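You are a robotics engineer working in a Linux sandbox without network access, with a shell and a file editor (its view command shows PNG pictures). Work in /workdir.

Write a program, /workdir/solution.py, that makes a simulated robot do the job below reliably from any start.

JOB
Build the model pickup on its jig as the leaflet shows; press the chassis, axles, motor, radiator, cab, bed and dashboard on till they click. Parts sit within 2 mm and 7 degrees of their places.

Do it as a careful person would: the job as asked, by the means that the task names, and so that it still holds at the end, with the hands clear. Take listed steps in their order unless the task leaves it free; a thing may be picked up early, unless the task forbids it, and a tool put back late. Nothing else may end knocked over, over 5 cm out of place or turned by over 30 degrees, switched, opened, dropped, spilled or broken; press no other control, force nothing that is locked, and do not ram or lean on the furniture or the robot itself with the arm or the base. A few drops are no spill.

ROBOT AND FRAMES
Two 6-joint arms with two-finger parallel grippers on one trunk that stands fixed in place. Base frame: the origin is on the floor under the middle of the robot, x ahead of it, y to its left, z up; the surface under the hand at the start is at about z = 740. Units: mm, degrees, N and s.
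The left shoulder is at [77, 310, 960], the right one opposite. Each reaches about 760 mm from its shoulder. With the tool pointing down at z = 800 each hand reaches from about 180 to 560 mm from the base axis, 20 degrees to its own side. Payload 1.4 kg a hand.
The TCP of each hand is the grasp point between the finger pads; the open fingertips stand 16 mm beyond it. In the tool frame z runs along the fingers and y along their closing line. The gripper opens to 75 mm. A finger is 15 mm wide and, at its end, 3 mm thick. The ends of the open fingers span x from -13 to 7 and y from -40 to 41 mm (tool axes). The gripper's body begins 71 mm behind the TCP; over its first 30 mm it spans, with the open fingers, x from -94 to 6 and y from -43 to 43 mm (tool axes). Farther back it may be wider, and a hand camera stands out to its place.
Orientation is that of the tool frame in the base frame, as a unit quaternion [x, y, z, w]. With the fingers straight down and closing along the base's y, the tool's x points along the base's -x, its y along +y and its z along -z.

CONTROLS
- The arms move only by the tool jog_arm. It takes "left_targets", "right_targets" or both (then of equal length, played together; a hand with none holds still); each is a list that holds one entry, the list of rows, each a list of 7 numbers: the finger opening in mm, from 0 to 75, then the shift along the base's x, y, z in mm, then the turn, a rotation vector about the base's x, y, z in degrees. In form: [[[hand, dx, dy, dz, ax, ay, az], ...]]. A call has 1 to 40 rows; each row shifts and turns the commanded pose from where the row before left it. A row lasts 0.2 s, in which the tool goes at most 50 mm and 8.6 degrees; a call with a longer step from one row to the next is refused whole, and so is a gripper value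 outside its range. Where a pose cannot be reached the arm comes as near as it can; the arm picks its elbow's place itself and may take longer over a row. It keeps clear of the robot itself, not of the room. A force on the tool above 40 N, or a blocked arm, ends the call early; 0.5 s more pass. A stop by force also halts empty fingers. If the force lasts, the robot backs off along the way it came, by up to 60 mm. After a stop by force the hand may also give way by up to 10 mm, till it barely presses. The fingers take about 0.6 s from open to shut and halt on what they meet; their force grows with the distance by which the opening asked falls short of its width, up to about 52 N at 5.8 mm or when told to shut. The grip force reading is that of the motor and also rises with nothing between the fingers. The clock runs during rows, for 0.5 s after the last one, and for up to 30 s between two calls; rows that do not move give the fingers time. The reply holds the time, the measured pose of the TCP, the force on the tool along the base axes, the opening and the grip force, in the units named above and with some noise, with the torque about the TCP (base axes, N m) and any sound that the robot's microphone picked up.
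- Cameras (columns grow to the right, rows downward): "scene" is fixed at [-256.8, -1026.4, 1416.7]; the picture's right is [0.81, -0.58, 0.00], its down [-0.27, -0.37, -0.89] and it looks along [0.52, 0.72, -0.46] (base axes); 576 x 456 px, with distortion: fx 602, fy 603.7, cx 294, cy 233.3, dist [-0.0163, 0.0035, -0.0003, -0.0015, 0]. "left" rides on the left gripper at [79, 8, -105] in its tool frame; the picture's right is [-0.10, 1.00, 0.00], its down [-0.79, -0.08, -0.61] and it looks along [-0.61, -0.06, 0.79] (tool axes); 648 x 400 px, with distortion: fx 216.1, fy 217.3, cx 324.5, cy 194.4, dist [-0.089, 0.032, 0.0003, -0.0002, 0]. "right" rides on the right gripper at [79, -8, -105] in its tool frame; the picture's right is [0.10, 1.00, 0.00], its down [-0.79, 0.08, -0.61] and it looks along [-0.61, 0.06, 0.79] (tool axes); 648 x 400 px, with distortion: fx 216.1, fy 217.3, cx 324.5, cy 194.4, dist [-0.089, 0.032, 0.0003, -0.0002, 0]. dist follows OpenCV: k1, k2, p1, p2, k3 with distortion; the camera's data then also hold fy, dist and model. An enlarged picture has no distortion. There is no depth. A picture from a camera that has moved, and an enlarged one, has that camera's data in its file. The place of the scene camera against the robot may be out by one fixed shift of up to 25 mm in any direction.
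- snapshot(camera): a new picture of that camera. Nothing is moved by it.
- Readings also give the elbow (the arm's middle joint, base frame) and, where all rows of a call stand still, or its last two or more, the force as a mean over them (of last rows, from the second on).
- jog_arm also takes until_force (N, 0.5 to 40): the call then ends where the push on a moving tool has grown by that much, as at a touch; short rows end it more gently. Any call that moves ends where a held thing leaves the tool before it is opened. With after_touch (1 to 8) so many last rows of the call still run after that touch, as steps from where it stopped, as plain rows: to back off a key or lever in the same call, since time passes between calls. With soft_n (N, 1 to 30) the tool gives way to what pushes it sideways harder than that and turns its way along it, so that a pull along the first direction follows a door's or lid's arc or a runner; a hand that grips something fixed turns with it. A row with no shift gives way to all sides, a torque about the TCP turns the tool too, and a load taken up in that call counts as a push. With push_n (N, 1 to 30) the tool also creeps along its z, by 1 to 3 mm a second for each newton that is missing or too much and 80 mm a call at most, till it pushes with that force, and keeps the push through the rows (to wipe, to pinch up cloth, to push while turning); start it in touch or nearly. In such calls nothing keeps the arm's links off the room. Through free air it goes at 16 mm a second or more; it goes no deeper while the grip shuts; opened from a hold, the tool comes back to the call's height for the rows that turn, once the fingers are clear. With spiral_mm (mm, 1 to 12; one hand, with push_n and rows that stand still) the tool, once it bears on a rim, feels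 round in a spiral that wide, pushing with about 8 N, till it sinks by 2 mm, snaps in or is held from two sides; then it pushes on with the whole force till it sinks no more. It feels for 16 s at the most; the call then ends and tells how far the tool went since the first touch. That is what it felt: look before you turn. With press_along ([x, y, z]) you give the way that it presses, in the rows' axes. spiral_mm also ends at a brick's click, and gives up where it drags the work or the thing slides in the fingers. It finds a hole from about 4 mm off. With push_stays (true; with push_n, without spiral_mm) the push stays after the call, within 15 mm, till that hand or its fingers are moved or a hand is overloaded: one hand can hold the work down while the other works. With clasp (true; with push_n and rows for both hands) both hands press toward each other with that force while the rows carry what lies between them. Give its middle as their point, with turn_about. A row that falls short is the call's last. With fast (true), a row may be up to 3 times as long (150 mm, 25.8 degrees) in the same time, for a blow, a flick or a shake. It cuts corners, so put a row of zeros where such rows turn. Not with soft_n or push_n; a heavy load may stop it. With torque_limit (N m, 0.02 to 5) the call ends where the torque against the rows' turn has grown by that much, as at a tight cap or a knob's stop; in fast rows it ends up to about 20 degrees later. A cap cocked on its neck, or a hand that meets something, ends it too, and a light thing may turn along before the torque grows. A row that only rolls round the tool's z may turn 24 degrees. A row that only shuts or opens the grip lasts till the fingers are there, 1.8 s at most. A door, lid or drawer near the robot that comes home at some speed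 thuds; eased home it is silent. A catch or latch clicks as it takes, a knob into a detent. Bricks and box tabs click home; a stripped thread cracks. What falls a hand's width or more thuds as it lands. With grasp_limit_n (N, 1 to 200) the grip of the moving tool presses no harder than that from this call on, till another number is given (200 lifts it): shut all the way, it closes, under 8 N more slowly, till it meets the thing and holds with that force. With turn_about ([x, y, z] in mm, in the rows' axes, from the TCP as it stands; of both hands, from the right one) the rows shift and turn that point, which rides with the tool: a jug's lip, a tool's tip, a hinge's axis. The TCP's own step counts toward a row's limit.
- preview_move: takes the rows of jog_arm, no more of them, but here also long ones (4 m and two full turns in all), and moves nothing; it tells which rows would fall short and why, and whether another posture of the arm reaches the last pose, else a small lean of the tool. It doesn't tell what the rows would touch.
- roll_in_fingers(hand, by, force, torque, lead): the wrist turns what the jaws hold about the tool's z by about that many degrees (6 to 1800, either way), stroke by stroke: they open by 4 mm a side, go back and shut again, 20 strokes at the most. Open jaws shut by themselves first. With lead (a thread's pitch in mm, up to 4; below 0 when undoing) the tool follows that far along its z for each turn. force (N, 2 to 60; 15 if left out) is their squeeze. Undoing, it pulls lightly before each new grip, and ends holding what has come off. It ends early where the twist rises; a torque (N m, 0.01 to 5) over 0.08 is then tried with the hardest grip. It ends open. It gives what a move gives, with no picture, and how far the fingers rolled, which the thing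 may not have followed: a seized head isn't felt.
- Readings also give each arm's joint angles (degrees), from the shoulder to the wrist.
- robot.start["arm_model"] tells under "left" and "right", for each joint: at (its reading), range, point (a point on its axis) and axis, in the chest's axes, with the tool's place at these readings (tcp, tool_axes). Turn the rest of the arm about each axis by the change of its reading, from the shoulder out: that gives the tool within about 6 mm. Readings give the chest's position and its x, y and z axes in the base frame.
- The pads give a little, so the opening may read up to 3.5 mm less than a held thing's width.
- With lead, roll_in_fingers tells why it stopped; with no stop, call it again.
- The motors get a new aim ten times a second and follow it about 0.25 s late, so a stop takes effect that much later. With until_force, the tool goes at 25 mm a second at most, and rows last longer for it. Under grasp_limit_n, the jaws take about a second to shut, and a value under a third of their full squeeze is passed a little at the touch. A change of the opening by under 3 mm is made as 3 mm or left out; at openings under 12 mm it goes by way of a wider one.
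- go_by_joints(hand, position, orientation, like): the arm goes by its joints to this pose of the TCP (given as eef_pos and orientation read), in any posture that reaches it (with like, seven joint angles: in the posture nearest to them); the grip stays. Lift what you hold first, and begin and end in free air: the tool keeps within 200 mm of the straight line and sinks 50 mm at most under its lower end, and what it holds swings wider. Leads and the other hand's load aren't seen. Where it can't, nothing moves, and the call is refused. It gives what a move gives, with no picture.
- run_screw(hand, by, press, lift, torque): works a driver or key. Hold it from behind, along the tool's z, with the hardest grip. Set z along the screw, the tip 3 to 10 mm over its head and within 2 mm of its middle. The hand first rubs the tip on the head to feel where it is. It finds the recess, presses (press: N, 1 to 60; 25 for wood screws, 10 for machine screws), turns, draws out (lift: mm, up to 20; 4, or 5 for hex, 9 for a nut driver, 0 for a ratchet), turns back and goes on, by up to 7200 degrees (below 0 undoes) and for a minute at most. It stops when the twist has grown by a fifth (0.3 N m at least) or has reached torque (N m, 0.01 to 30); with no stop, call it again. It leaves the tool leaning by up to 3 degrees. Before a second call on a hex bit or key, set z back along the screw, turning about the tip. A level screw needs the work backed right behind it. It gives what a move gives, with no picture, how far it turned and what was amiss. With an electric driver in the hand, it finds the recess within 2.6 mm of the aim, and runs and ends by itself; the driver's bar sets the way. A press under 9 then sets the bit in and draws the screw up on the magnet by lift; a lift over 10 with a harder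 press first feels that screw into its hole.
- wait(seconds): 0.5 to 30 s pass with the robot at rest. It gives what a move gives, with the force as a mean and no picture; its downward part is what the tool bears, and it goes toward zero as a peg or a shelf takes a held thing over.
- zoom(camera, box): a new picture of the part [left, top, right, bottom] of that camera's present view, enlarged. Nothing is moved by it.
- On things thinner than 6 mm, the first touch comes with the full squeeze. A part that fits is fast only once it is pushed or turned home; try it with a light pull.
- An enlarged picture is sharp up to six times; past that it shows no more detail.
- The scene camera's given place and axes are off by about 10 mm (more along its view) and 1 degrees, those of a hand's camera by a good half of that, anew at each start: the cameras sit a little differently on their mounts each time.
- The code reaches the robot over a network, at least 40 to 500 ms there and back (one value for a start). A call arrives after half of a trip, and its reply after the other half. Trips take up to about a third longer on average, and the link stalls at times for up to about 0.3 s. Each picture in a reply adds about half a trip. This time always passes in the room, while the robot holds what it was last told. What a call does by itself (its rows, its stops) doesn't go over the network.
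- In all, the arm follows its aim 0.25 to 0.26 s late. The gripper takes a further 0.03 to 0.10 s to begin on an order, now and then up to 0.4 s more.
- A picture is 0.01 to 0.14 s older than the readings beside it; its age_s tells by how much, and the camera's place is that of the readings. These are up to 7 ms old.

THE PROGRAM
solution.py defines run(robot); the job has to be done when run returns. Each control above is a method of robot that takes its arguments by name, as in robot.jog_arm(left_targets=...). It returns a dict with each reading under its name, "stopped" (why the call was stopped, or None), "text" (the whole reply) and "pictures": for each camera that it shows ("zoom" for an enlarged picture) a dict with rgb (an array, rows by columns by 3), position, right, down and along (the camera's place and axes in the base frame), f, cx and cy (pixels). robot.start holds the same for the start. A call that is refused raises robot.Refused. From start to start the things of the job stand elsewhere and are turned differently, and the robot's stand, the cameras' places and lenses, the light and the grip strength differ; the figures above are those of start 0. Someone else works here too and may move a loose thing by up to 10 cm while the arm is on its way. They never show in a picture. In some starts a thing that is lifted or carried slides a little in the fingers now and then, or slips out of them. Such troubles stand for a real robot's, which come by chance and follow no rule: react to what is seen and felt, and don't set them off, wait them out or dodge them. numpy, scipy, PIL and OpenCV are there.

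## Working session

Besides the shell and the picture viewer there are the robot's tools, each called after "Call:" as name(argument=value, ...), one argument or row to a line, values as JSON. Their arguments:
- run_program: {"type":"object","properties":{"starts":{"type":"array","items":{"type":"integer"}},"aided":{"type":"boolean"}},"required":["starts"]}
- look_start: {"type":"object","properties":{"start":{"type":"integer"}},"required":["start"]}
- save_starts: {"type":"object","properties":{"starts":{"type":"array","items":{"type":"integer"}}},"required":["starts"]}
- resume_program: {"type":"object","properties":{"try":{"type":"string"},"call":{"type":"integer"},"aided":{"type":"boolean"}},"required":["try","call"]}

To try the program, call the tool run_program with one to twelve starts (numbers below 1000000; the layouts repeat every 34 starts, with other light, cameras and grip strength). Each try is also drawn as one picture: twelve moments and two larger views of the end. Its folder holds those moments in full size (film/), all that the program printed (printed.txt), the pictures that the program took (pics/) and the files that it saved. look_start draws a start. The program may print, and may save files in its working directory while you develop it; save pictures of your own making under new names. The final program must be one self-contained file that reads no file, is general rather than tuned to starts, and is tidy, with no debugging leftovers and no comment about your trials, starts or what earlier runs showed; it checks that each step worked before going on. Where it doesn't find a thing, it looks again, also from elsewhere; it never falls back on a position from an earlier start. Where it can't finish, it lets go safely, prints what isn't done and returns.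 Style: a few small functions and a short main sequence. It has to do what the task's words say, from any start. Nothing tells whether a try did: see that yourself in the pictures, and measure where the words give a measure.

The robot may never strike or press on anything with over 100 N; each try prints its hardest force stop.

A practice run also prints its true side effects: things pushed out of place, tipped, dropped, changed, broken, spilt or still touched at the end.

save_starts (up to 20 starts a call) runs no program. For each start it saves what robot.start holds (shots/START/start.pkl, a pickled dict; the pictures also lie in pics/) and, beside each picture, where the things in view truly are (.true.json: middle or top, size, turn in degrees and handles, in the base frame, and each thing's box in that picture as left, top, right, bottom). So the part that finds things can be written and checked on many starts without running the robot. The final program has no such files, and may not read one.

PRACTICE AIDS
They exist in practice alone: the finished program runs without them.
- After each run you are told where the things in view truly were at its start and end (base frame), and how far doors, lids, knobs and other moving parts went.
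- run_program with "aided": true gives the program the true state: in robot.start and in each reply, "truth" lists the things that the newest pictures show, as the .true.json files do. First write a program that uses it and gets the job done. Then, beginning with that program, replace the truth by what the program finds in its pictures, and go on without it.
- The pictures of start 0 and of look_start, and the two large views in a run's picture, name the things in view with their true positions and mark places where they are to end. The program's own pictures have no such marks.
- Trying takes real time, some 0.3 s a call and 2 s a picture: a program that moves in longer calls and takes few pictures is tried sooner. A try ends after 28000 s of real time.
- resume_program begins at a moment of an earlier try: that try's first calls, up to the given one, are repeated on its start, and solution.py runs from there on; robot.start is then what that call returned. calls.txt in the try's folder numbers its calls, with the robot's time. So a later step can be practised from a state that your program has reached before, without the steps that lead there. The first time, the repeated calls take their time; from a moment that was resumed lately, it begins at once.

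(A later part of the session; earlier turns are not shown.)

```bash
cd /workdir && cat src/10_survey.py src/11_planning.py src/12_handling.py
```

```text
# ---------------------------------------------------------------- taking stock

FIRST_LOOKS = [((310, 200, 970), 0, -5, 0), ((330, 330, 940), 50, -5, 0), ((300, 120, 930), -50, -5, 15),
               ((380, 200, 920), 0, 15, -20), ((350, 80, 900), 100, 0, 0)]
BENCH_LOW, BENCH_HIGH = (-50, -460), (430, 440)


def parked(arm):
    """The tool's pose, in the base frame, when the arm is out of the way."""
    return tool_down((250, -430 * arm.side, 1000))


def get_bearings(bench):
    """Lets each arm learn from the mat's grid where it is, from high up, and finds the leaflet that stands in its way."""
    for arm in bench.arms:
        arm.through([joints_for(arm.side, parked(arm))])
    for arm in bench.arms:
        for place, yaw, lean, sideways in FIRST_LOOKS:
            tool = tool_down(np.multiply(place, (1, -arm.side, 1)), yaw * arm.side, lean, sideways * arm.side)
            arm.through([joints_for(arm.side, tool)])
            bench.views += [view for view in [arm.look()] if view.sure]
        arm.through([joints_for(arm.side, parked(arm))])
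    bench.things += find_things(Space(bench.views, (100, -350), (450, 350)), bench.views, {LEAFLET: 1}, [])


def look_over(bench, spots, looks):
    """Takes so many pictures of the spots with each arm that they concern, each with two enlargements."""
    for arm in bench.arms:
        own = spots[spots[:, 1] * arm.side < 50]
        if not len(own):
            continue
        tools = bench.vantages(arm, own[::len(own) // 12 + 1], 270)
        for _ in range(looks):
            view = bench.go_and_look(arm, tools, own, bench.views, 90)
            if view and view.sure:
                bench.views += [view, *(arm.enlarge(view, view.size * [(left, 0), (left + 0.5, 0.5)]) for left in (0, 0.5))]


def take_stock(bench):
    """Looks over the whole bench and finds all things that are not yet built in."""
    spots = np.array([(x, y, 10.0) for x in range(0, 381, 95) for y in range(-380, 381, 95)])
    look_over(bench, spots[room_from(bench.things, spots) > 0], 7)
    space = Space(bench.views, BENCH_LOW, BENCH_HIGH)
    bench.things += find_things(space, bench.views, {JIG: 1, RACK: 1}, bench.things)
    bench.things += find_things(space, bench.views, {kind: kind.count for kind in KINDS if kind.grips}, bench.things)
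    bench.clutter = space.clutter(bench.things)


def room_from(things, spots):
    """How far spots lie outside of the things' footprints."""
    return np.array([min((-cv2.pointPolygonTest(footprint, tuple(spot[:2].tolist()), True) for footprint in footprints), default=99)
                     for footprints in [[thing.footprint for thing in things]] for spot in spots])


# ---------------------------------------------------------------- planning grips

STAND_OFF, REGRIP_COST = 35, 12


def pad_area(shape, tool, width):
    """The smaller of the two areas in which the pads bear on a shape."""
    x, y, z = apply(inv(tool), shape.skin[:, :3]).T
    under = (z < 16) & (z > -13) & (x < 6) & (x > -7 + 0.86 * (z - 16))
    return min(shape.skin[under & (abs(side * y - width / 2) < 0.8), 6].sum() for side in (1, -1))


@lru_cache(None)
def grips_of(kind):
    """All ways to hold a kind of part: the tool's poses in its frame, the widths and the costs."""
    found = []
    for axis, width, cost, *places in kind.grips:
        frame, hand = pose(rotation=Rotation.align_vectors([axis], [Y])[0].as_matrix()), hand_shape(round(width + 2))
        for place, angle, flip in itertools.product(places, range(0, 360, 10), TWO_WAYS):
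            for depth in (17.5, 15, 12.5, 8, 3):
                tool = pose(place) @ frame @ spin(1, angle) @ flip @ pose((1, 0, -depth))
                if room_in(hand, tool, kind.shape.cloud, 1) < 0.3:
                    break
                area = pad_area(kind.shape, tool, width)
                found += [(tool, width, cost + 100 / area)] if area >= 20 else []
    return tuple(map(np.array, zip(*found)))


def eased(tools):
    """Leaning tool poses turned toward the upright about their closing line: a part may be let go a little tipped."""
    lean = np.degrees(np.arctan2(-tools[..., 2, 0], -tools[..., 2, 2]))
    return tools @ spin(1, np.where(abs(lean) > 25, 10 * np.sign(lean), 0))


class Stage:
    """Poses in which a part may be taken or left, and what each grip of each arm costs there."""

    def __init__(self, bench, part, frames, way=Z, care=1, tipped=False):
        self.arms, self.shape, self.frames, self.way = bench.arms, part.kind.shape, frames, way
        self.points, (grips, self.widths, _) = bench.points(part), grips_of(part.kind)
        self.tools, self.grips = (eased if tipped else np.array)(frames[:, None] @ grips), grips
        self.costs, self.openings = np.full((len(frames), len(self.arms), len(grips)), np.inf), {}
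        where, which = np.nonzero(self.tools[..., 2, 2] < -0.3)
        clear = room_below(hand_shape(40).outline, self.tools[where, which]) > 1.2
        where, which = where[clear], which[clear]
        tools = self.tools[where, which]
        lean = np.degrees(np.arccos(-tools[:, 2, 2].clip(-1, 1)))
        for k, arm in enumerate(self.arms):
            margin = np.min([joint_margin(arm.rough_joints(near)) for near in self.near(tools)], 0)
            cost = 5 * np.exp(-margin.clip(0) / 5) + care * ((lean / 35) ** 2 + (lean / 45) ** 4)
            self.costs[where, k, which] = np.where(margin > 2, cost, np.inf)

    def near(self, tools):
        """The tool's poses at the part, drawn back empty, and lifted with it."""
        return tools, tools @ pose(-STAND_OFF * Z), moved(tools, STAND_OFF * self.way * (1 if self.way[2] > 0.5 else 0.7))

    def check(self, where, arm, which):
        """Adds the cost of a lack of room, and finds the opening that leaves most; tells whether that was news."""
        if (where, arm, which) in self.openings:
            return False
        tool, width, part = self.tools[where, which], self.widths[which], inv(self.grips[which])
        at, back, lifted = self.near(tool)
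        points = self.points[((self.points - apply(tool, (0, 0, -60))) ** 2).sum(1) < 170 ** 2]
        room = min(*(room_in(hand_shape(round(width)), frame, points, 6) for frame in (at, (at + lifted) / 2, lifted)),
                   room_in(self.shape, lifted @ part, points, 6), room_at_trunk(self.arms[arm], np.array([at, back, lifted])).min() - 1.5)
        opened, points = (-np.inf, 0), np.r_[points, apply(tool @ part, self.shape.cloud)]
        for opening in sorted({min(OPEN, round(width + 2 * slack)) for slack in (7, 4, 2.5, 1.5)}, reverse=True):
            hand = hand_shape(opening)
            if room > 0.5 and opened[0] < min(room, (opening - width) / 2):
                opened = max(opened, (min(room, *(room_in(hand, frame, points, 6) for frame in (at, (at + back) / 2, back))), opening))
        room = min(opened[0], room_below(hand_shape(max(opened[1], round(width))).outline, tool) + 1.5)
        self.costs[where, arm, which] += 8 * np.exp(-room / 1.5) if room > 0.5 else np.inf
        self.openings[where, arm, which] = opened[1]
        return True

    def check_all(self):
        for entry in np.argwhere(np.isfinite(self.costs)):
            self.check(*entry)


@dataclass
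class Move:
    """A part is taken in one pose and left in another; the openings are those of the fingers there."""
    arm: Arm
    grip: np.ndarray
    width: float
    source: np.ndarray
    target: np.ndarray
    openings: tuple
    last: bool


def cheapest_route(grip_costs, start, goal, leave=None, take=None):
    """The cost of the cheapest route, and its stops as (stage, pose, arm, grip)."""
    arrival = goal.costs.min(0) + grip_costs
    values, stations = [arrival], []
    for _ in range(3 if leave else 0):
        stations.append((take.costs + values[-1]).min((1, 2)) + REGRIP_COST)
        values.append(np.minimum(arrival, (leave.costs + stations[-1][:, None, None]).min(0) + grip_costs))
    totals = start.costs + values.pop()
    where, *how = np.unravel_index(totals.argmin(), totals.shape)
    route = [(start, where, *how)]
    while stations:
        onward, after = leave.costs[:, how[0], how[1]] + stations.pop(), values.pop()
        if onward.min() >= goal.costs[:, how[0], how[1]].min():
            break
        where = onward.argmin()
        route.append((leave, where, *how))
        how = np.unravel_index((take.costs[where] + after).argmin(), after.shape)
        route.append((take, where, *how))
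    return totals.min(), route + [(goal, goal.costs[:, how[0], how[1]].argmin(), *how)]


def checked_route(grip_costs, *stages):
    while True:
        cost, route = cheapest_route(grip_costs, *stages)
        if cost == np.inf or not any([stage.check(*entry) for stage, *entry in route]):
            return cost, route


def free_spots(bench, part, count=7):
    """Roomy spots on the mat within easy reach."""
    spots = np.array([(x, y, 0.0) for x in range(30, 331, 15) for y in range(-330, 331, 15)])
    room = cKDTree(bench.points(part)[:, :2]).query(spots[:, :2])[0] - part.kind.shape.radius
    ahead = apply(inv(bench.arms[0].calibration.base), spots)[:, 0]
    worth, found = np.minimum(room, 60) - 0.1 * abs(ahead - 370) - 100 * (room < 12), []
    while len(found) < count and worth.max() > -50:
        found.append(spots[worth.argmax()])
        worth[norm(spots - found[-1], axis=1) < 100] = -100
    return np.array(found).reshape(-1, 3)


def resting_poses(bench, part):
    rests = np.array([rest for k, (rest, steadiness) in enumerate(part.kind.rests) if k == 0 or steadiness > 15])
    return (spin(2, np.arange(0, 360, 30), free_spots(bench, part)[:, None])[:, :, None] @ rests).reshape(-1, 4, 4)


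def plan(bench, part, targets, way=Z):
    """The first move on the cheapest route of a part to one of the targets, by way of the mat if need be."""
    grips, widths, grip_costs = grips_of(part.kind)
    start, goal = Stage(bench, part, part.pose @ part.kind.turns), Stage(bench, part, targets, way, care=2)
    cost, route = checked_route(grip_costs, start, goal)
    if cost > REGRIP_COST + 5:
        start.check_all(), goal.check_all()
        frames = resting_poses(bench, part)
        cost, route = checked_route(grip_costs, start, goal, Stage(bench, part, frames, tipped=True), Stage(bench, part, frames))
    if cost == np.inf:
        return None
    (_, first, arm, which), (stage, second, _, _) = route[:2]
    return Move(bench.arms[arm], grips[which], widths[which], start.frames[first], stage.tools[second, which] @ inv(grips[which]),
                (start.openings[first, arm, which], stage.openings[second, arm, which]), stage is goal)


# ---------------------------------------------------------------- looking closely

def close_up(arm, view, shape, frame, margin=8):
    """An enlarged picture of a shape, from where the view was just taken."""
    points = shape.outline + margin * unit(shape.outline - shape.middle)
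    return arm.enlarge(view, view.pixels(apply(frame, points)))


def look_closely(bench, thing, count):
    """Wide and enlarged pictures of a thing from so many sides, taken by the nearer arm if it can."""
    wide, close = [], []
    for arm in sorted(bench.arms, key=lambda arm: norm(apply(arm.calibration.base, shoulder(arm.side)) - thing.middle)):
        tools = bench.vantages(arm, [thing.middle], 140 + thing.kind.shape.radius) if len(wide) < count else ()
        for _ in range(count - len(wide) if len(tools) else 0):
            view = bench.go_and_look(arm, tools, [thing.middle], wide)
            if view and view.sure:
                wide.append(view)
                close.append(close_up(arm, view, thing.kind.shape, thing.pose))
    return wide, close


def inspect(bench, part):
    """Makes sure how a loose part lies, also if it has been moved a little; tells whether it is there."""
    kind = part.kind
    for _ in range(3):
        wide, close = look_closely(bench, part, 2)
        space = Space(wide + close, part.middle[:2] - 130, part.middle[:2] + 130)
        others = [thing for thing in bench.things if thing is not part and (thing.kind, kind) != (RACK, WHEEL)]
        guesses = [part.pose] + [guess for _, guess in space.guesses(kind, space.unexplained(others), 3)]
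        guesses += [stepped(kind.shape, guess, np.r_[0, 0, 0, 180 * Z]) for guess in guesses if kind is not WHEEL]
        found = [examine(kind, guess, wide + close, bench.around(part), 2) for guess in guesses]
        best = max(found, key=lambda thing: thing.evidence - 99 * any(clash(thing, other) for other in others))
        if best.quality < 0.45:
            return False
        shift = norm(best.middle - part.middle)
        part.pose, part.spread, part.quality = best.pose, best.spread, best.quality
        if shift < 8:
            return True
    return False


def fit_here(bench, arm, thing, spread):
    """Fits a thing to an enlarged picture taken where the arm is; gives its pose and the share of its edges found."""
    view = close_up(arm, arm.look(), thing.kind.shape, thing.pose)
    frame, _, support = fit(thing.kind.shape, thing.pose, [view], spread, bench.around(thing))
    return frame, support


def in_axes(frame, *sigmas):
    """A doubt given along a frame's axes, in those of the world."""
    axes = np.kron(np.eye(2), frame[:3, :3])
    return axes @ doubt(*sigmas) @ axes.T


def fit_load(bench, arm, *sigmas):
    """Fits the load to an enlarged picture, with doubts along the tool's axes; gives its pose in the tool's frame."""
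    wide, shape = arm.look(), arm.load.kind.shape
    view = close_up(arm, wide, shape, arm.tool @ arm.held)
    frame, _, support = fit(shape, arm.tool @ arm.held, [view], in_axes(arm.tool, *sigmas), bench.around(arm.load))
    return inv(arm.tool) @ frame, support


# ---------------------------------------------------------------- handling parts

def let_go(arm, opening):
    """Opens the fingers and draws them back."""
    arm.grip(opening, 1)
    arm.load = None
    arm.straight(arm.tool @ pose(-STAND_OFF * Z), stride=10)


def pick(bench, part, move):
    """Takes a part up; tells whether it is in the fingers."""
    arm, part.pose = move.arm, move.source
    arm.opening = move.openings[0]
    bench.travel(arm, part.pose @ move.grip @ pose(-STAND_OFF * Z))
    frame, support = fit_here(bench, arm, part, doubt(1, 1, 0.3, 0.5, 0.5, 1))
    if support < 0.45 or norm(frame[:3, 3] - part.pose[:3, 3]) > 3:
        return False
    part.pose = frame
    arm.straight(part.pose @ move.grip @ pose(-5 * Z), stride=8, rest=2)
    arm.creep(part.pose @ move.grip, -(part.pose @ move.grip)[:3, 2], 1)
    arm.grip(0, 1)
    off = step_to(pose(), inv(arm.tool) @ part.pose @ move.grip) * (1, 0, 1, 0, 1, 0)
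    arm.hold(part, moved(pose(), off) @ inv(move.grip))
    if abs(arm.gap - move.width + 1) > 3:
        let_go(arm, move.openings[0])
        return False
    arm.hold(part, fit_load(bench, arm, 0.4, 0.8, 0.4, 0.7, 0.7, 1)[0])
    return arm.straight(moved(arm.tool, STAND_OFF * Z))


def set_down(bench, move):
    """Leaves the load on the mat."""
    arm, part = move.arm, move.arm.load
    target = moved(move.target, -room_below(part.kind.shape.outline, move.target) * Z)
    bench.travel(arm, moved(target, 25 * Z) @ inv(arm.held))
    fit_load(bench, arm, 1.5, 0.2, 1.5, 0.3, 3, 0.3)
    arm.straight(moved(target, 5 * Z) @ inv(arm.held), stride=8, rest=2)
    arm.creep(target @ inv(arm.held), Z, 2)
    part.pose = arm.tool @ arm.held
    let_go(arm, move.openings[1])
    part.pose = settled(part.kind, part.pose)


def settled(kind, frame):
    """The pose in which a part comes to rest when it is let go in this one."""
    rests = np.array([rest for rest, _ in kind.rests])[:, None] @ kind.turns
    up = max(rests[..., 2, :3].reshape(-1, 3), key=lambda up: up @ frame[2, :3])
    frame = stepped(kind.shape, frame, np.r_[0, 0, 0, Rotation.align_vectors([Z], [frame[:3, :3] @ up])[0].as_rotvec(degrees=True)])
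    return moved(frame, -room_below(kind.shape.outline, frame) * Z)


def press(arm, force, way, point):
    """Pushes against the way, ever harder up to the force or till something clicks; then eases off."""
    posture, clicks = arm.q, arm.clicks
    for stage in np.arange(force, 0, -6)[::-1]:
        if arm.clicks == clicks:
            arm.through([arm.pushing(posture, -stage * way, point)], stride=8, rest=1)
    arm.through([posture], stride=15, rest=1)
    return arm.clicks > clicks


def mount(bench, slot, move, way):
    """Puts the load into its slot; tells whether it went in."""
    arm, part = move.arm, move.arm.load

    def tool_at(height):
        return moved(move.target, height * way) @ inv(arm.held)

    def height():
        return step_to(tool_at(0), arm.tool)[:3] @ way

    bench.travel(arm, tool_at(slot.depth + 16))
    fit_load(bench, arm, 1.5, 0.2, 1.5, 0.3, 3, 0.3)
    arm.straight(tool_at(slot.depth + 6), stride=5, rest=1)
    arm.look()
    arm.creep(tool_at(slot.depth + 1.5), way, 0.55)
    lead, inside = arm.lead + arm.exact_joints(tool_at(0)) - arm.joints(tool_at(0)), tool_at(slot.depth - 8)
    for radius in (0, 2, 3.5, 5):
        circle = [*ring(0 * Z, way, radius, 10)] * (radius > 0) + [0 * Z]
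        arm.through([arm.joints(moved(inside, aside)) + lead for aside in circle], stride=3)
        print("   in", radius, step_to(tool_at(0), arm.tool), arm.force)
        if height() < slot.depth - 3.2:
            break
    if slot.depth > 8:
        arm.through([arm.joints(tool_at(-2)) + lead], stride=3)
        print("   deeper", step_to(tool_at(0), arm.tool), arm.force)
    clicked = press(arm, 34 if slot.clicks else 14, way, move.target[:3, 3])
    arm.look()
    print("   pressed", clicked, step_to(tool_at(0), arm.tool), arm.force)
    let_go(arm, move.openings[1])
    part.pose, part.loose = move.target, False
    fit_here(bench, arm, part, doubt(1, 1, 1, 1, 1, 1))
    return True
```

```bash
cd /workdir && cat dev/common.py dev/x9.py dev/plan.py dev/inv.py dev/v.py mont.py; ls runs shots
```

```text
import pickle,time
np.set_printoptions(precision=2,suppress=True,linewidth=200)
SURVEY=[(310,200,970,0,-5,0),(330,330,940,50,-5,0),(300,120,930,-50,-5,15),(380,220,920,0,15,-20),(350,80,900,100,0,0),(330,60,900,-60,20,0),(330,200,880,90,20,15),(360,150,900,0,-15,20)]
def park(a): a.through([joints_for(a.side,tool_down((250,-430*a.side,1000),0,0))])
def up(a,h=170):
    T=a.tool
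    if T[2,3]<h-5: a.through([a.joints(moved(T,(0,0,h-T[2,3])))],rest=0)
def calibrate(a,truths=None):
    s=a.side;V=[]
    for (x,y,z,yaw,lean,sw) in SURVEY:
        a.through([joints_for(s,tool_down((x,-y*s,z),yaw*s,lean,sw*s))]);V.append(a.look())
    return V
def vantage(a,p,az,lean,dist=170,upangle=20,sw=0):
    T=tool_down((0,0,0),az,lean,sw);C=T@a.calibration.mount
    ray=C[:3,:3]@np.array([0,-np.sin(np.radians(upangle)),np.cos(np.radians(upangle))])
    T[:3,3]=np.asarray(p,float)-ray*dist-C[:3,3]
    return T
HANDPTS=np.array([(x,y,z) for x,z in ((7,16),(-13,16),(-94,-71),(6,-71),(-94,-101),(-44,-166),(-100,-200),(-10,-200),(90,-105)) for y in ((-40,40) if z>0 else (-70,70) if z>-102 else (-35,35))])
def safe(a,T,low=48):
    P=apply(T,HANDPTS);B=apply(inv(a.calibration.base),P)
    q=a.joints(T)
    return P[:,2].min()>low and not ((P[:,0]>320+0.3*P[:,2])&(abs(P[:,1])<240)).any() and not ((B[:,0]<175)&(B[:,2]<900)).any() and joint_margin(q)>4 and not ((P[:,1]<-340)&(P[:,0]>300)&(P[:,2]<110)).any()
class Spy:
    """keeps the truth lists of the replies"""
    def __init__(s,robot): s.r=robot;s.start=robot.start;s.truth=list(robot.start.get('truth',[]));s.Refused=robot.Refused;s.n=0
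    def __getattr__(s,k):
        f=getattr(s.r,k)
        def g(*a,**kw):
            s.n+=1;r=f(*a,**kw)
            if k in('snapshot','zoom'):
                for t in r.get('truth',[]):
                    s.truth=[u for u in s.truth if not(u['name']==t['name'] and norm(np.subtract(u['centre'],t['centre']))<12)]+[t]
            return r
        return g
def dump(v): return dict(v.__dict__)
def world_offset(R,L):
    o=np.mean([apply(a.calibration.base,shoulder(a.side))-shoulder(a.side) for a in(R,L)],0)
    return np.array([np.round((o[0]+237)/50)*50-237,np.round((o[1]-90)/50)*50+90,-746])
def save_state(bench,name='state.pkl',**more):
    st=dict(things=[(t.kind.name,t.pose,t.spread,t.quality,t.loose) for t in bench.things],clutter=bench.clutter,
            arms=[{k:v for k,v in a.__dict__.items() if k not in('robot','calibration','reply','load')} for a in bench.arms],cal=[a.calibration.__dict__ for a in bench.arms],**more)
    pickle.dump(st,open(name,'wb'))
def load_state(robot,name):
    st=pickle.load(open(name,'rb'));arms=[]
    for d,c in zip(st['arms'],st['cal']):
        a=Arm.__new__(Arm);a.__dict__.update(d);a.robot=robot;a.clicks=0;a.load=None;a.calibration=Calibration(a.side);a.calibration.__dict__.update(c);arms.append(a)
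    b=Bench(arms);K={k.name:k for k in KINDS};b.things=[Thing(K[n],*r) for n,*r in st['things']];b.clutter=st['clutter']
    return b,st

def overlay(view,things,gamma=0.75,col=(0,255,0)):
    im=(255*(view.rgb[...,::-1]/255)**gamma).astype(np.uint8).copy()
    for k,(shape,frame) in enumerate(things):
        e=shape.seen_edges(apply(inv(frame),view.camera[:3,3]));P=apply(frame,e[:,:3])
        ok=in_sight(view,P,[t for j,t in enumerate(things) if j!=k]);T=e[:,4:7]@frame[:3,:3].T*e[:,3:4]*0.22
        for a,b in zip(view.pixels(P-T)[ok],view.pixels(P+T)[ok]):
            cv2.line(im,tuple((a*16).round().astype(int).tolist()),tuple((b*16).round().astype(int).tolist()),col,1,cv2.LINE_AA,4)
    return np.ascontiguousarray(im[::-1,::-1])
SHOTS=[]
def show(tag,view,things,text=''):
    im=overlay(view,things);name='%03d_%s'%(len(SHOTS),tag.replace(' ','_'))
    for c,w in(((0,0,0),3),((0,255,255),1)): cv2.putText(im,name+' '+text,(3,14),0,.5,c,w)
    cv2.imwrite(name+'.jpg',im);d={k:v for k,v in view.__dict__.items() if k not in('tones','odds','hand')};d['gap_tool']=[(None,f) for _,f in view.hand]
    SHOTS.append((name,d,[f for _,f in things]));pickle.dump(SHOTS[-1],open(name+'.pkl','wb'))
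def kind_of(shape): return [k for k in KINDS if k.shape is shape][0]
def describe(T):
    lean=np.degrees(np.arctan2(T[2,0],-T[2,2]));return '%d/%d'%(round(np.degrees(np.arctan2(-T[1,0],-T[0,0]))),round(-lean))
def watch():
    """saves an overlay for each fit made outside of a search"""
    import sys;g=globals();f0=g['fit'];i0=g['inspect'];l0=g['look_closely'];last=[]
    def f(shape,guess,views,spread,around=()):
        r=f0(shape,guess,views,spread,around);who=sys._getframe(1).f_code.co_name
        if who!='examine':
            if who in('fit_here','fit_load'): who=sys._getframe(2).f_code.co_name
            d=step_to(guess@pose(shape.middle),r[0]@pose(shape.middle));t='q%.2f %s'%(r[2],d.round(1))
            for v in views: show(who+'_'+kind_of(shape).name,v,[(shape,r[0])],t)
            print('   fit',len(SHOTS)-1,who,kind_of(shape).name,t,'' if views[0].sure else 'UNSURE')
        return r
    def l(*a,**k): r=l0(*a,**k);last[:]=r[1];return r
    def i(bench,part):
        old=part.pose;r=i0(bench,part)
        for v in last: show('inspect_'+part.kind.name,v,[(part.kind.shape,part.pose)],'q%.2f'%part.quality)
        print('   inspect',len(SHOTS)-1,part.kind.name,r,'q%.2f'%part.quality,step_to(old,part.pose).round(1));return r
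    g['fit'],g['inspect'],g['look_closely']=f,i,l
def odd(r):
    return [l for l in r['text'].splitlines() if not l.startswith(('left_','right_','clock','chest','left joints','right joints'))]
import json
ARG=json.load(open('/workdir/dev/arg.json'))
def run(robot):
    robot=Spy(robot);watch()
    if ARG['state']: b,st=load_state(robot,'/workdir/runs/'+ARG['state']);robot.n=st['calls']
    else:
        b=Bench([Arm(robot,'right'),Arm(robot,'left')]);get_bearings(b);take_stock(b);st={}
    jig=[t for t in b.things if t.kind is JIG][0]
    if not st.get('step'): inspect(b,jig)
    for n,slot in enumerate(leaflet_steps()):
        if n<st.get('step',0) or n in ARG.get('skip',[]): continue
        if n>ARG['last']: break
        save_state(b,'state%d.pkl'%n,calls=robot.n,step=n);print('STEP',n,slot.kind.name,'call',robot.n)
        goal=jig.pose@slot.place;way=jig.pose[:3,:3]@slot.way
        part=min((t for t in b.things if t.kind is slot.kind and t.loose),key=lambda t:norm(t.middle-goal[:3,3]))
        for hop in range(4):
            if not inspect(b,part): break
            m=plan(b,part,goal@slot.kind.turns,way)
            if m is None: print('NO PLAN');break
            print('  ',m.arm.name,m.width,m.openings,describe(m.source@m.grip),describe(m.target@m.grip),m.last)
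            if not pick(b,part,m): print('   no pick',m.arm.gap,m.arm.reply['stopped']);continue
            print('   gap',m.arm.gap,'held',step_to(pose(),m.arm.held@m.grip).round(1))
            if m.last: mount(b,slot,m,way);break
            set_down(b,m)
    save_state(b,'state%d.pkl'%n,calls=robot.n,step=n);print('END',n,'call',robot.n)
import sys;sys.path.insert(0,'/workdir')
from lib import *
import lib
exec(open('/workdir/dev/common.py').read())
def describe(T):
    lean=np.degrees(np.arctan2(T[2,0],-T[2,2]));return '%d/%d'%(np.degrees(np.arctan2(-T[1,0],-T[0,0])),-lean)
def simulate(b,verbose=True):
    jig=[t for t in b.things if t.kind is JIG][0];out=[]
    for slot in leaflet_steps():
        goal=jig.pose@slot.place;part=min((t for t in b.things if t.kind is slot.kind and t.loose),key=lambda t:norm(t.middle-goal[:3,3]));o=[]
        for hop in range(4):
            t=time.time();m=plan(b,part,goal@slot.kind.turns,jig.pose[:3,:3]@slot.way)
            if m is None: o.append('NONE');break
            o.append('%s w%d %s>%s o%s %.1fs'%(m.arm.name[0],m.width,describe(m.source@m.grip),describe(m.target@m.grip),tuple(int(x-m.width) for x in m.openings),time.time()-t))
            if m.last: break
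            fr=resting_poses(b,part);part.pose=fr[np.argmin(norm(step_to(fr,m.target),axis=1))]
        part.pose,part.loose=goal,False;out.append(slot.kind.name[:5]+' '+' | '.join(o))
        if verbose: print(out[-1],flush=True)
    return out
if __name__=='__main__':
    b,st=load_state(None,'/workdir/runs/013_start11/state.pkl');simulate(b)
from det2 import *
def picture(S,things,clutter,name):
    im=np.dstack([S.cells[2,len(PAINTS)]]*3).copy();un=S.unexplained(things);im[un,0]=0
    im=cv2.resize(im,None,fx=2,fy=2)
    for p in clutter: cv2.circle(im,tuple((p[:2]-S.low).astype(int).tolist()),1,(0,0,int(100+p[2]*1.7)),-1)
    for t in things:
        cv2.polylines(im,[(t.footprint-S.low).astype(np.int32)],True,(0,255,0));cv2.putText(im,'%s%d'%(t.kind.name[:4],t.quality*100),tuple((t.middle[:2]-S.low).astype(int).tolist()),0,.4,(255,0,255))
    cv2.imwrite(name,im)
if __name__=='__main__':
  for s in map(int,sys.argv[1:]):
    V,T=views_of(s);t=time.time();S=Space(V,(-50,-460),(430,440));t1=time.time()
    fx=find_things(S,V,{LEAFLET:1},[]);fx+=find_things(S,V,{JIG:1,RACK:1},fx);t2=time.time()
    P=find_things(S,V,{k:k.count for k in KINDS if k.grips},fx);o=[]
    for th in fx+P:
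        tr=[t['w'] for t in T if NAME[t['name'].split()[-1]] is th.kind];d=min([norm(th.middle-w) for w in tr],default=-1)
        if d>4 or th.quality<.57 or th.pose[2,2]<.95 and th.kind not in(WHEEL,): o.append('%s q%d d%.0f z%.2f(%d,%d)'%(th.kind.name,th.quality*100,d,th.pose[2,2],*th.middle[:2]))
    C=S.clutter(fx+P);picture(S,fx+P,C,'inv%d.png'%s)
    print(s,'%.1f %.1f %.1f'%(t1-t,t2-t1,time.time()-t2),len(fx),len(P),len(C),'; '.join(o),flush=True)
import sys,pickle; sys.path.insert(0,'/workdir')
from lib import *
from mont import mont
np.set_printoptions(precision=2,suppress=True,linewidth=200)
def undump(d):
    v=View.__new__(View);v.__dict__.update(d);return v
def load(run):
    L=pickle.load(open(f'/workdir/runs/{run}/log.pkl','rb'))
    log=L[0] if isinstance(L,tuple) else L
    for l in log:
        for k in('wide','zoom'):
            if k in l: l[k]=undump(l[k])
    return log
def bgr(v,flip=True):
    im=(v.rgb if hasattr(v,'rgb') else v)[...,::-1]
    return np.ascontiguousarray(im[::-1,::-1] if flip else im)
def blueprint(views,frame,axis,value,ur,vr,res=8,mode='median',gamma=0.7,grid=5):
    """plane of the part's frame; u to the right, v up. axis 2: u=x,v=y; axis 0: u=y,v=z; axis 1: u=x,v=z"""
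    U,V=np.meshgrid(np.arange(ur[0],ur[1],1/res),np.arange(vr[1],vr[0],-1/res))
    P=np.stack({2:[U,V,0*U+value],0:[0*U+value,U,V],1:[U,0*U+value,V]}[axis],-1)
    W=P@frame[:3,:3].T+frame[:3,3];ims=[]
    for v in views:
        px=v.pixels(W);im=cv2.remap(v.rgb,px.astype(np.float32),None,cv2.INTER_CUBIC).astype(np.float32);im[~v.inside(px)]=np.nan;ims.append(im)
    import warnings;warnings.simplefilter('ignore')
    im=np.nan_to_num((np.nanmedian if mode=='median' else np.nanmean)(ims,0))
    im=(255*(im/255)**gamma).astype(np.uint8)[...,::-1].copy()
    for u in range(int(np.ceil(ur[0]/grid))*grid,int(ur[1])+1,grid):
        x=int(round((u-ur[0])*res))
        for v in range(int(np.ceil(vr[0]/grid))*grid,int(vr[1])+1,grid):
            y=int(round((vr[1]-v)*res));cv2.drawMarker(im,(x,y),(0,255,0),cv2.MARKER_CROSS,5 if u%10==0 and v%10==0 else 2)
        if u%10==0: cv2.putText(im,str(u),(x-8,im.shape[0]-3),0,.4,(0,255,255))
    for v in range(int(np.ceil(vr[0]/10))*10,int(vr[1])+1,10): cv2.putText(im,str(v),(1,int((vr[1]-v)*res)+4),0,.4,(0,255,255))
    return im
def zooms(L,*tags): return [l['zoom'] for l in L if l['tag'] in tags]
def steep(views,p,axis,lim):
    return [v for v in views if unit(v.camera[:3,3]-p)@axis>lim]
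def overlay(view,things,flip=True,gamma=0.8,col=(0,255,0),crop=None):
    im=(255*(view.rgb[...,::-1]/255)**gamma).astype(np.uint8).copy()
    for k,(shape,frame) in enumerate(things):
        e=shape.seen_edges(apply(inv(frame),view.camera[:3,3]));P=apply(frame,e[:,:3])
        ok=in_sight(view,P,[t for j,t in enumerate(things) if j!=k]);T=e[:,4:7]@frame[:3,:3].T*e[:,3:4]*0.22
        for a,b in zip(view.pixels(P-T)[ok],view.pixels(P+T)[ok]):
            cv2.line(im,tuple((a*16).round().astype(int).tolist()),tuple((b*16).round().astype(int).tolist()),col,1,cv2.LINE_AA,4)
    if crop:
        c=view.pixels(apply(things[0][1],things[0][0].middle));h=np.array(crop)//2
        c=np.clip(c,h,view.size-h).astype(int);im=im[c[1]-h[1]:c[1]+h[1],c[0]-h[0]:c[0]+h[0]]
    return np.ascontiguousarray(im[::-1,::-1]) if flip else im
def close0(tag):
    C=pickle.load(open('/workdir/close0.pkl','rb'))
    return [View(l['zooms'][0],l['W']) for l in C if l['tag']==tag and l['good']]
def survey(s,run='012',zoom=False):
    log,truth,off,cal=pickle.load(open(f'/workdir/runs/{run}_start{s}/log.pkl','rb'));V=[]
    for l in log:
        for d in ([l['wide']] if not zoom else l.get('zs',[])):
            v=undump(d);v.hand=[(jaws_shape(75),l['tool'])];v.sure=l['wide']['sure'];v.tag=l['tag'];v.mat=mat_colour(l['wide']['rgb'],None);V.append(v)
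    for t in truth: t['w']=np.array(t['centre'])+off
    return V,truth
import sys, cv2, numpy as np
def mont(files, cols, out, scale=1.0, label=True):
    ims=[cv2.imread(f) if isinstance(f,str) else f for f in files]
    if scale!=1: ims=[cv2.resize(i,None,fx=scale,fy=scale,interpolation=cv2.INTER_AREA if scale<1 else cv2.INTER_CUBIC) for i in ims]
    h=max(i.shape[0] for i in ims); w=max(i.shape[1] for i in ims)
    rows=(len(ims)+cols-1)//cols
    o=np.zeros((rows*h,cols*w,3),np.uint8)
    for k,i in enumerate(ims):
        i=i.copy()
        if label and isinstance(files[k],str):
            t=files[k].split('/')[-1][:-4]
            cv2.putText(i,t,(3,12),0,0.45,(0,0,0),3); cv2.putText(i,t,(3,12),0,0.45,(0,255,255),1)
        o[k//cols*h:k//cols*h+i.shape[0],k%cols*w:k%cols*w+i.shape[1]]=i
    cv2.imwrite(out,o)
if __name__=='__main__':
    mont(sys.argv[4:],int(sys.argv[2]),sys.argv[1],float(sys.argv[3]))
runs:
002_start0
003_start0
004_start0
005_start0
005_start12
006_start0
007_start12
007_start16
007_start2
008_start11
008_start16
009_start11
009_start16
010_start0
011_start2
012_start0
012_start10
012_start15
012_start18
012_start3
012_start4
012_start5
012_start6
012_start7
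012_start8
013_start11
014_start11
015_start11
016_start11
017_start11
018_start11
019_start11
020_start11
021_start11
022_start11
023_start11
024_start11
025_start11
026_start11
027_start11

shots:
0
1
10
11
12
13
14
15
16
17
18
19
2
3
4
5
6
7
8
9
```

View /workdir/start0/pics/000_scene.png

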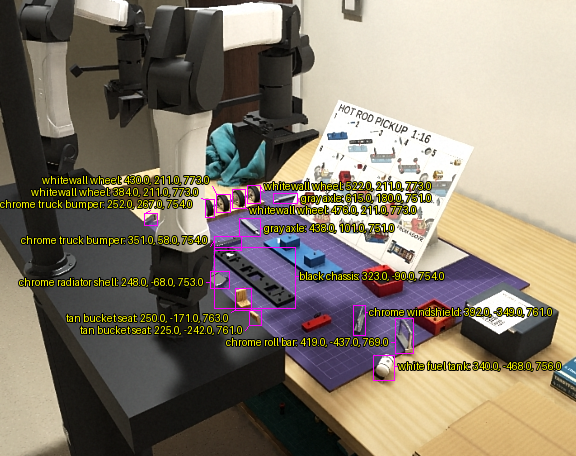

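```bash
cd /workdir && ls runs/024_start11 | head -80 | tr '\n' ' '; tail -60 runs/024_start11/printed.txt | cut -c1-160; sed -n 1,12p runs/024_start11/calls.txt | cut -c1-200
```

```text
000_inspect_motor.jpg 000_inspect_motor.pkl 001_inspect_motor.jpg 001_inspect_motor.pkl 002_pick_motor.jpg 002_pick_motor.pkl 003_pick_motor.jpg 003_pick_motor.pkl 004_mount_motor.jpg 004_mount_motor.pkl 005_mount_motor.jpg 005_mount_motor.pkl 006_inspect_radiator.jpg 006_inspect_radiator.pkl 007_inspect_radiator.jpg 007_inspect_radiator.pkl 008_pick_radiator.jpg 008_pick_radiator.pkl 009_pick_radiator.jpg 009_pick_radiator.pkl 010_set_down_radiator.jpg 010_set_down_radiator.pkl 011_inspect_radiator.jpg 011_inspect_radiator.pkl 012_inspect_radiator.jpg 012_inspect_radiator.pkl 013_pick_radiator.jpg 013_pick_radiator.pkl 014_pick_radiator.jpg 014_pick_radiator.pkl 015_set_down_radiator.jpg 015_set_down_radiator.pkl 016_inspect_radiator.jpg 016_inspect_radiator.pkl 017_inspect_cab.jpg 017_inspect_cab.pkl 018_inspect_cab.jpg 018_inspect_cab.pkl 019_pick_cab.jpg 019_pick_cab.pkl 020_pick_cab.jpg 020_pick_cab.pkl 021_mount_cab.jpg 021_mount_cab.pkl 022_mount_cab.jpg 022_mount_cab.pkl 023_inspect_seat.jpg 023_inspect_seat.pkl 024_inspect_seat.jpg 024_inspect_seat.pkl 025_pick_seat.jpg 025_pick_seat.pkl 026_pick_seat.jpg 026_pick_seat.pkl 027_mount_seat.jpg 027_mount_seat.pkl 028_mount_seat.jpg 028_mount_seat.pkl 029_inspect_seat.jpg 029_inspect_seat.pkl 030_inspect_seat.jpg 030_inspect_seat.pkl 031_pick_seat.jpg 031_pick_seat.pkl 032_pick_seat.jpg 032_pick_seat.pkl 033_mount_seat.jpg 033_mount_seat.pkl 034_mount_seat.jpg 034_mount_seat.pkl 035_inspect_dashboard.jpg 035_inspect_dashboard.pkl 036_inspect_dashboard.jpg 036_inspect_dashboard.pkl 037_pick_dashboard.jpg 037_pick_dashboard.pkl 038_pick_dashboard.jpg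 038_pick_dashboard.pkl 039_mount_dashboard.jpg 039_mount_dashboard.pkl       creep [0.61 1.09 0.06]
      creep [ 0.56  0.82 -0.87]
   fit 38 pick dashboard q0.53 [ 0.1  0.5  0.5 -0.1  0.1 -0.2] 
   gap 17.1 held [-0.2  0.1 -0.4 -0.   0.3  0.2]
   fit 39 mount dashboard q0.57 [-0.1 -0.1 -0.1 -0.   0.3  0.1] 
      creep [-0.33 -1.22 -1.06]
      creep [-0.64 -1.28 -0.48]
      creep [ 0.25 -0.8   3.57]
      creep [ 0.89 -0.39  3.46]
      creep [-0.14  0.28 -0.28]
   in 0 [-0.51  0.    3.13  0.24 -0.04 -0.03] [4.1 3.8 4.2]
   in 2 [0.02 0.08 3.98 0.26 0.06 0.07] [10.5  9.1  3.9]
   in 3.5 [-0.33  0.13  3.23  0.35  0.08  0.16] [3.5 2.2 3.3]
   in 5 [-0.66  0.76  3.3   0.48  0.31  0.08] [2.5 2.8 3. ]
   pressed True [-0.57  0.24  2.45  0.56  0.4   0.18] [-1.8 -2.4 -0.4]
   fit 40 mount dashboard q0.64 [-0.4 -0.4  2.2 -0.8  0.7 -0.1] 
STEP 13 windshield call 597
   inspect 42 windshield True q0.54 [ 0.5  0.2 -0.3 -0.7 -0.  -0.1]
   right 53.2 (67, 67) 69/10 90/10 True
   fit 43 pick windshield q0.57 [-0.7  0.1  0.   0.2  0.1 -0.1] 
      creep [ 0.51  0.04 -0.2 ]
   fit 44 pick windshield q0.66 [-1.  -0.  -0.4  0.2 -0.2  0.3] 
   gap 53.2 held [-0.5  0.9  0.3  0.1 -0.5 -0.3]
   fit 45 mount windshield q0.66 [ 0.2 -1.4 -0.9  2.1  0.1 -0.2] 
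      creep [0.63 0.3  3.64]
      creep [1.19 0.05 0.7 ]
      creep [ 0.32 -0.29  2.88]
      creep [1.04 0.63 1.89]
      creep [ 0.94  0.72 -1.64]
      creep [0.55 1.03 3.32]
   in 0 [-0.53 -0.75  3.53 -0.06  0.11 -0.08] [5.3 3.2 3. ]
   in 2 [-0.07 -0.65  3.68 -0.1   0.02  0.1 ] [3.3 2.8 2. ]
   in 3.5 [ 0.08  0.04  3.72 -0.08  0.01  0.1 ] [2.7 2.8 2.6]
   in 5 [-0.38 -0.41  3.56 -0.02 -0.05  0.15] [2.9 3.  2.7]
   pressed False [-0.49 -0.09  3.75 -0.01 -0.06  0.27] [11.2 10.4  2. ]
   fit 46 mount windshield q0.61 [0.7 0.4 0.6 0.3 0.1 0.1] 
STEP 14 bed call 636
Traceback (most recent call last):
  File "solution.py", line 1902, in run
    if not inspect(b,part): break
           ~~~~~~~^^^^^^^^
  File "solution.py", line 1878, in i
    old=part.pose;r=i0(bench,part)
                    ~~^^^^^^^^^^^^
  File "solution.py", line 1672, in inspect
    found = [examine(kind, guess, wide + close, bench.around(part), 2) for guess in guesses]
             ~~~~~~~^^^^^^^^^^^^^^^^^^^^^^^^^^^^^^^^^^^^^^^^^^^^^^^^^^
  File "solution.py", line 1389, in examine
    views = best_views(views, points[points[:, 2] < 120], count)
  File "solution.py", line 1342, in best_views
    worth = np.array([view.focal[0] * view.inside(view.pixels(points)).mean() ** 3 for view in views]) / norm(ways, axis=1)
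                                                                                                         ~~~~^^^^^^^^^^^^^^
numpy.exceptions.AxisError: axis 1 is out of bounds for array of dimension 1
1 3.2 s jog_arm
2 5.7 s jog_arm
3 7.9 s jog_arm
4 8.1 s snapshot
5 10.4 s jog_arm
6 10.6 s snapshot
7 14.1 s jog_arm
8 14.2 s snapshot
9 16.8 s jog_arm
10 17.0 s snapshot
11 20.5 s jog_arm
12 20.6 s snapshot
```

```bash
cd /workdir && tail -12 runs/019_start11/printed.txt | cut -c1-400; ls runs/019_start11 | tr '\n' ' ' | cut -c1-600; echo; for r in 020 021 022 025 026 027; do echo == $r; head -c 900 runs/${r}_start11/printed.txt; done
```

```text
   fit 36 pick wheel q0.85 [-0.2  0.2 -0.1  0.  -0.1  0.1] 
   fit 37 pick wheel q0.88 [ 0.7  0.4  0.1 -0.  -0.3  0. ] 
   gap 44.8 held [ 0.7  0.4 -0.8  0.  -0.2 -0. ]
   fit 38 mount wheel q0.91 [ 0.2 -0.1 -0.2  0.   0.2 -0.1] 
   down 17 [16.7   0.76  0.62 -0.24 -0.15  0.02] [ 8.06 -5.47 -0.99]
   down 13 [13.    0.44  2.63  0.02  0.07 -0.09] [-1.57  1.59 -0.96]
   down 9 [ 9.12  0.26 -2.56  0.1   0.4   0.  ] [ 6.88 -4.82 -0.84]
   down 5 [ 3.27 -0.17  0.89  0.01 -0.21 -0.16] [ 7.96 -5.58 -0.76]
   down 1 [ 1.77  0.02  1.22  0.07 -0.15  0.2 ] [ 5.61 -3.92 -0.75]
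   pressed False [-2.76 -1.37 -4.37  0.44  0.59 -0.48] [-4.3  3.2 -0.3]
   fit 39 mount wheel q0.18 [ 0.3 -0.8  0.6  0.  -0.2  0.1] 
END 7 call 300
000_inspect_jig.jpg 000_inspect_jig.pkl 001_inspect_jig.jpg 001_inspect_jig.pkl 002_inspect_chassis.jpg 002_inspect_chassis.pkl 003_inspect_chassis.jpg 003_inspect_chassis.pkl 004_pick_chassis.jpg 004_pick_chassis.pkl 005_pick_chassis.jpg 005_pick_chassis.pkl 006_mount_chassis.jpg 006_mount_chassis.pkl 007_mount_chassis.jpg 007_mount_chassis.pkl 008_inspect_axle.jpg 008_inspect_axle.pkl 009_inspect_axle.jpg 009_inspect_axle.pkl 010_pick_axle.jpg 010_pick_axle.pkl 011_pick_axle.jpg 011_pick_axle.pkl 012_mount_axle.jpg 012_mount_axle.pkl 013_mount_axle.jpg 013_mount_axle.pkl 014_inspect_axle.jpg

== 020
[438.1, 56.3, 857.8] [0.046, 0.991, -0.048, 0.115] [30.9, 38.7, 0.0, 80.0, 47.0, 91.4, 25.5]
[456.7, -71.8, 816.1] [-0.536, 0.841, 0.042, 0.062] [31.1, 50.0, 0.0, 69.7, 53.3, 85.0, -33.6]
== 021
== 022
left up [-0.01 -0.78 -1.49  2.27 -0.   -0.01]
vert rms [0.56 0.58 0.4  0.18 0.08 0.12] off [-0.12  0.52 -0.08 -0.11 -0.17  0.1 ] sd [0.09 0.04 0.12 0.06 0.13 0.05]
    on [-0.21  0.06 -3.83  0.18  0.01  0.12]
    on [-0.81  0.06 -7.83  0.06  0.02  0.12]
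diag rms [0.62 0.6  1.14 0.14 0.23 0.22] off [-0.23  0.43 -0.11 -0.04 -0.4  -0.24] sd [0.07 0.27 0.4  0.35 0.08 0.17]
    on [ 0.49  0.06 -3.53  0.09  0.24 -0.23]
    on [ 0.39  0.26 -7.73  0.09  0.24 -0.23]
diag1 rms [0.84 1.13 0.87 0.11 0.19 0.11] off [-0.26  0.68 -0.21 -0.11 -0.43 -0.24] sd [0.12 0.18 0.25 0.22 0.1  0.17]
    on [-0.31 -0.94 -3.83 -0.16 -0.33 -0.01]
    on [-0.61 -0.54 -8.13 -0.05 -0.21  0.11]
slow rms [0.79 0.71 0.84 0.15 0.21 0.18] off [-0.15  0.78 -0.31  0.01 -0.34  0.06] sd [0.06 0.1  0.24 0.18 0.13 0.15]
    on [-0.51  0.36 -5.03  0.07  0.01  0.  ]
    on [-0.71  0.46 -8.13  0.07 -0.1   0.  ]
right up [-0.01 -1.28== 025
[ 356.46 -292.4    78.77]
[  4.  15. 119.  33.  78. -58.] [-0.04 -0.06 -0.01  0.02  0.02 -0.06] [ 0.44 -0.49  0.38  0.04 -0.02  0.01] [  78.76   -8.16 -104.75] [-0.1, -0.1, 960.0] [-0.07 -0.32  1.21]
[  3.  31.  97.  40.  78. -59.] [ 0.01  0.01 -0.01  0.07  0.06  0.01] [ 0.1   0.05  0.49  0.    0.01 -0.04] [  78.68   -8.09 -104.58] [-0.1, -0.1, 960.0] [-4.63  0.62  0.4 ]
[  3.  44.  75.  49.  78. -59.] [-0.02 -0.02  0.08 -0.01 -0.06 -0.01] [-0.23 -0.26  0.42  0.02 -0.06 -0.05] [  79.28   -8.23 -104.43] [-0.1, -0.1, 960.0] [-5.5   0.74 -0.02]
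[  2.  52.  61.  55.  78. -59.] [-0.   -0.04 -0.06  0.11  0.01 -0.11] [-1.   -0.2   0.57 -0.01  0.01  0.04] [  78.47   -8.15 -104.8 ] [-0.1, -0.1, 960.0] [-8.64  0.25 -0.93]
[  2.  56.  52.  59.  78. -59.] [-0.02  0.02  0.    0.07  0.02 -0.04] [-2.07 -0.22  0.15 -0.02  0.    0.04] [  79.05   -8.34 -104.86] [-0.1, -0.1, 960.0] [-10.27   0.18  -1.23]
[== 026
Traceback (most recent call last):
  File "solution.py", line 1893, in run
    ok=a.through([q],rest=3);q0=a.q;r=robot.snapshot(camera='right');a.note(r);p=r['pictures']['right']
                                                                     ~~~~~~^^^
  File "solution.py", line 697, in note
    self.reading = pose(reply[self.name + "_eef_pos"], Rotation.from_quat(reply[self.name + "_orientation"]).as_matrix())
                        ~~~~~^^^^^^^^^^^^^^^^^^^^^^^^
KeyError: 'right_eef_pos'
== 027
True [  5.  33.  90.  57.  90. -85.] 0.02 [ 0.36 -0.1   0.24  0.13  0.03 -0.03]
True [  5.  47.  65.  67.  90. -85.] 0.05 [-0.62 -0.84  0.02  0.09 -0.13 -0.06]
True [  5.  54.  53.  73.  90. -85.] 0.15 [-1.72 -0.89 -0.13  0.12 -0.2  -0.03]
True [  5.  59.  45.  77.  90. -85.] 0.36 [-3.37 -1.11 -0.65  0.14 -0.13 -0.06]
True [  5.  62.  37.  76.  90. -85.] 0.19 [-6.22 -1.47 -1.41  0.02 -0.54 -0.05]
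True [  5.  64.  32.  72.  90. -85.] 0.25 [ 8.91 -1.79 -2.26  0.05 -0.77 -0.02]
False [  5.  68.  30.  69.  90. -85.] 1.04 [ 4.49 -2.18 -4.77  0.13 -0.02 -0.07]
skip [  5.   70.5  21.   88.5  90.  -85. ]
skip [  5.   72.5  17.   90.5  90.  -85. ]
True [41. 30. 89. 60. 90. 40.] 0.0 [ 0.88 -0.62  0.55  0.09  0.18  0.05]
True [40. 45. 65. 70. 90. 40.] 0.03 [ 0.86 -1.32  0.52  0.08  0.11 -0.07]
True [40. 52. 52. 76. 90. 40.] 0.04 [ 0.91 -1.78  0.39  0.05  0.08 -0.17]
True [40. 56. 45. 79. 90. 40.] 0
```

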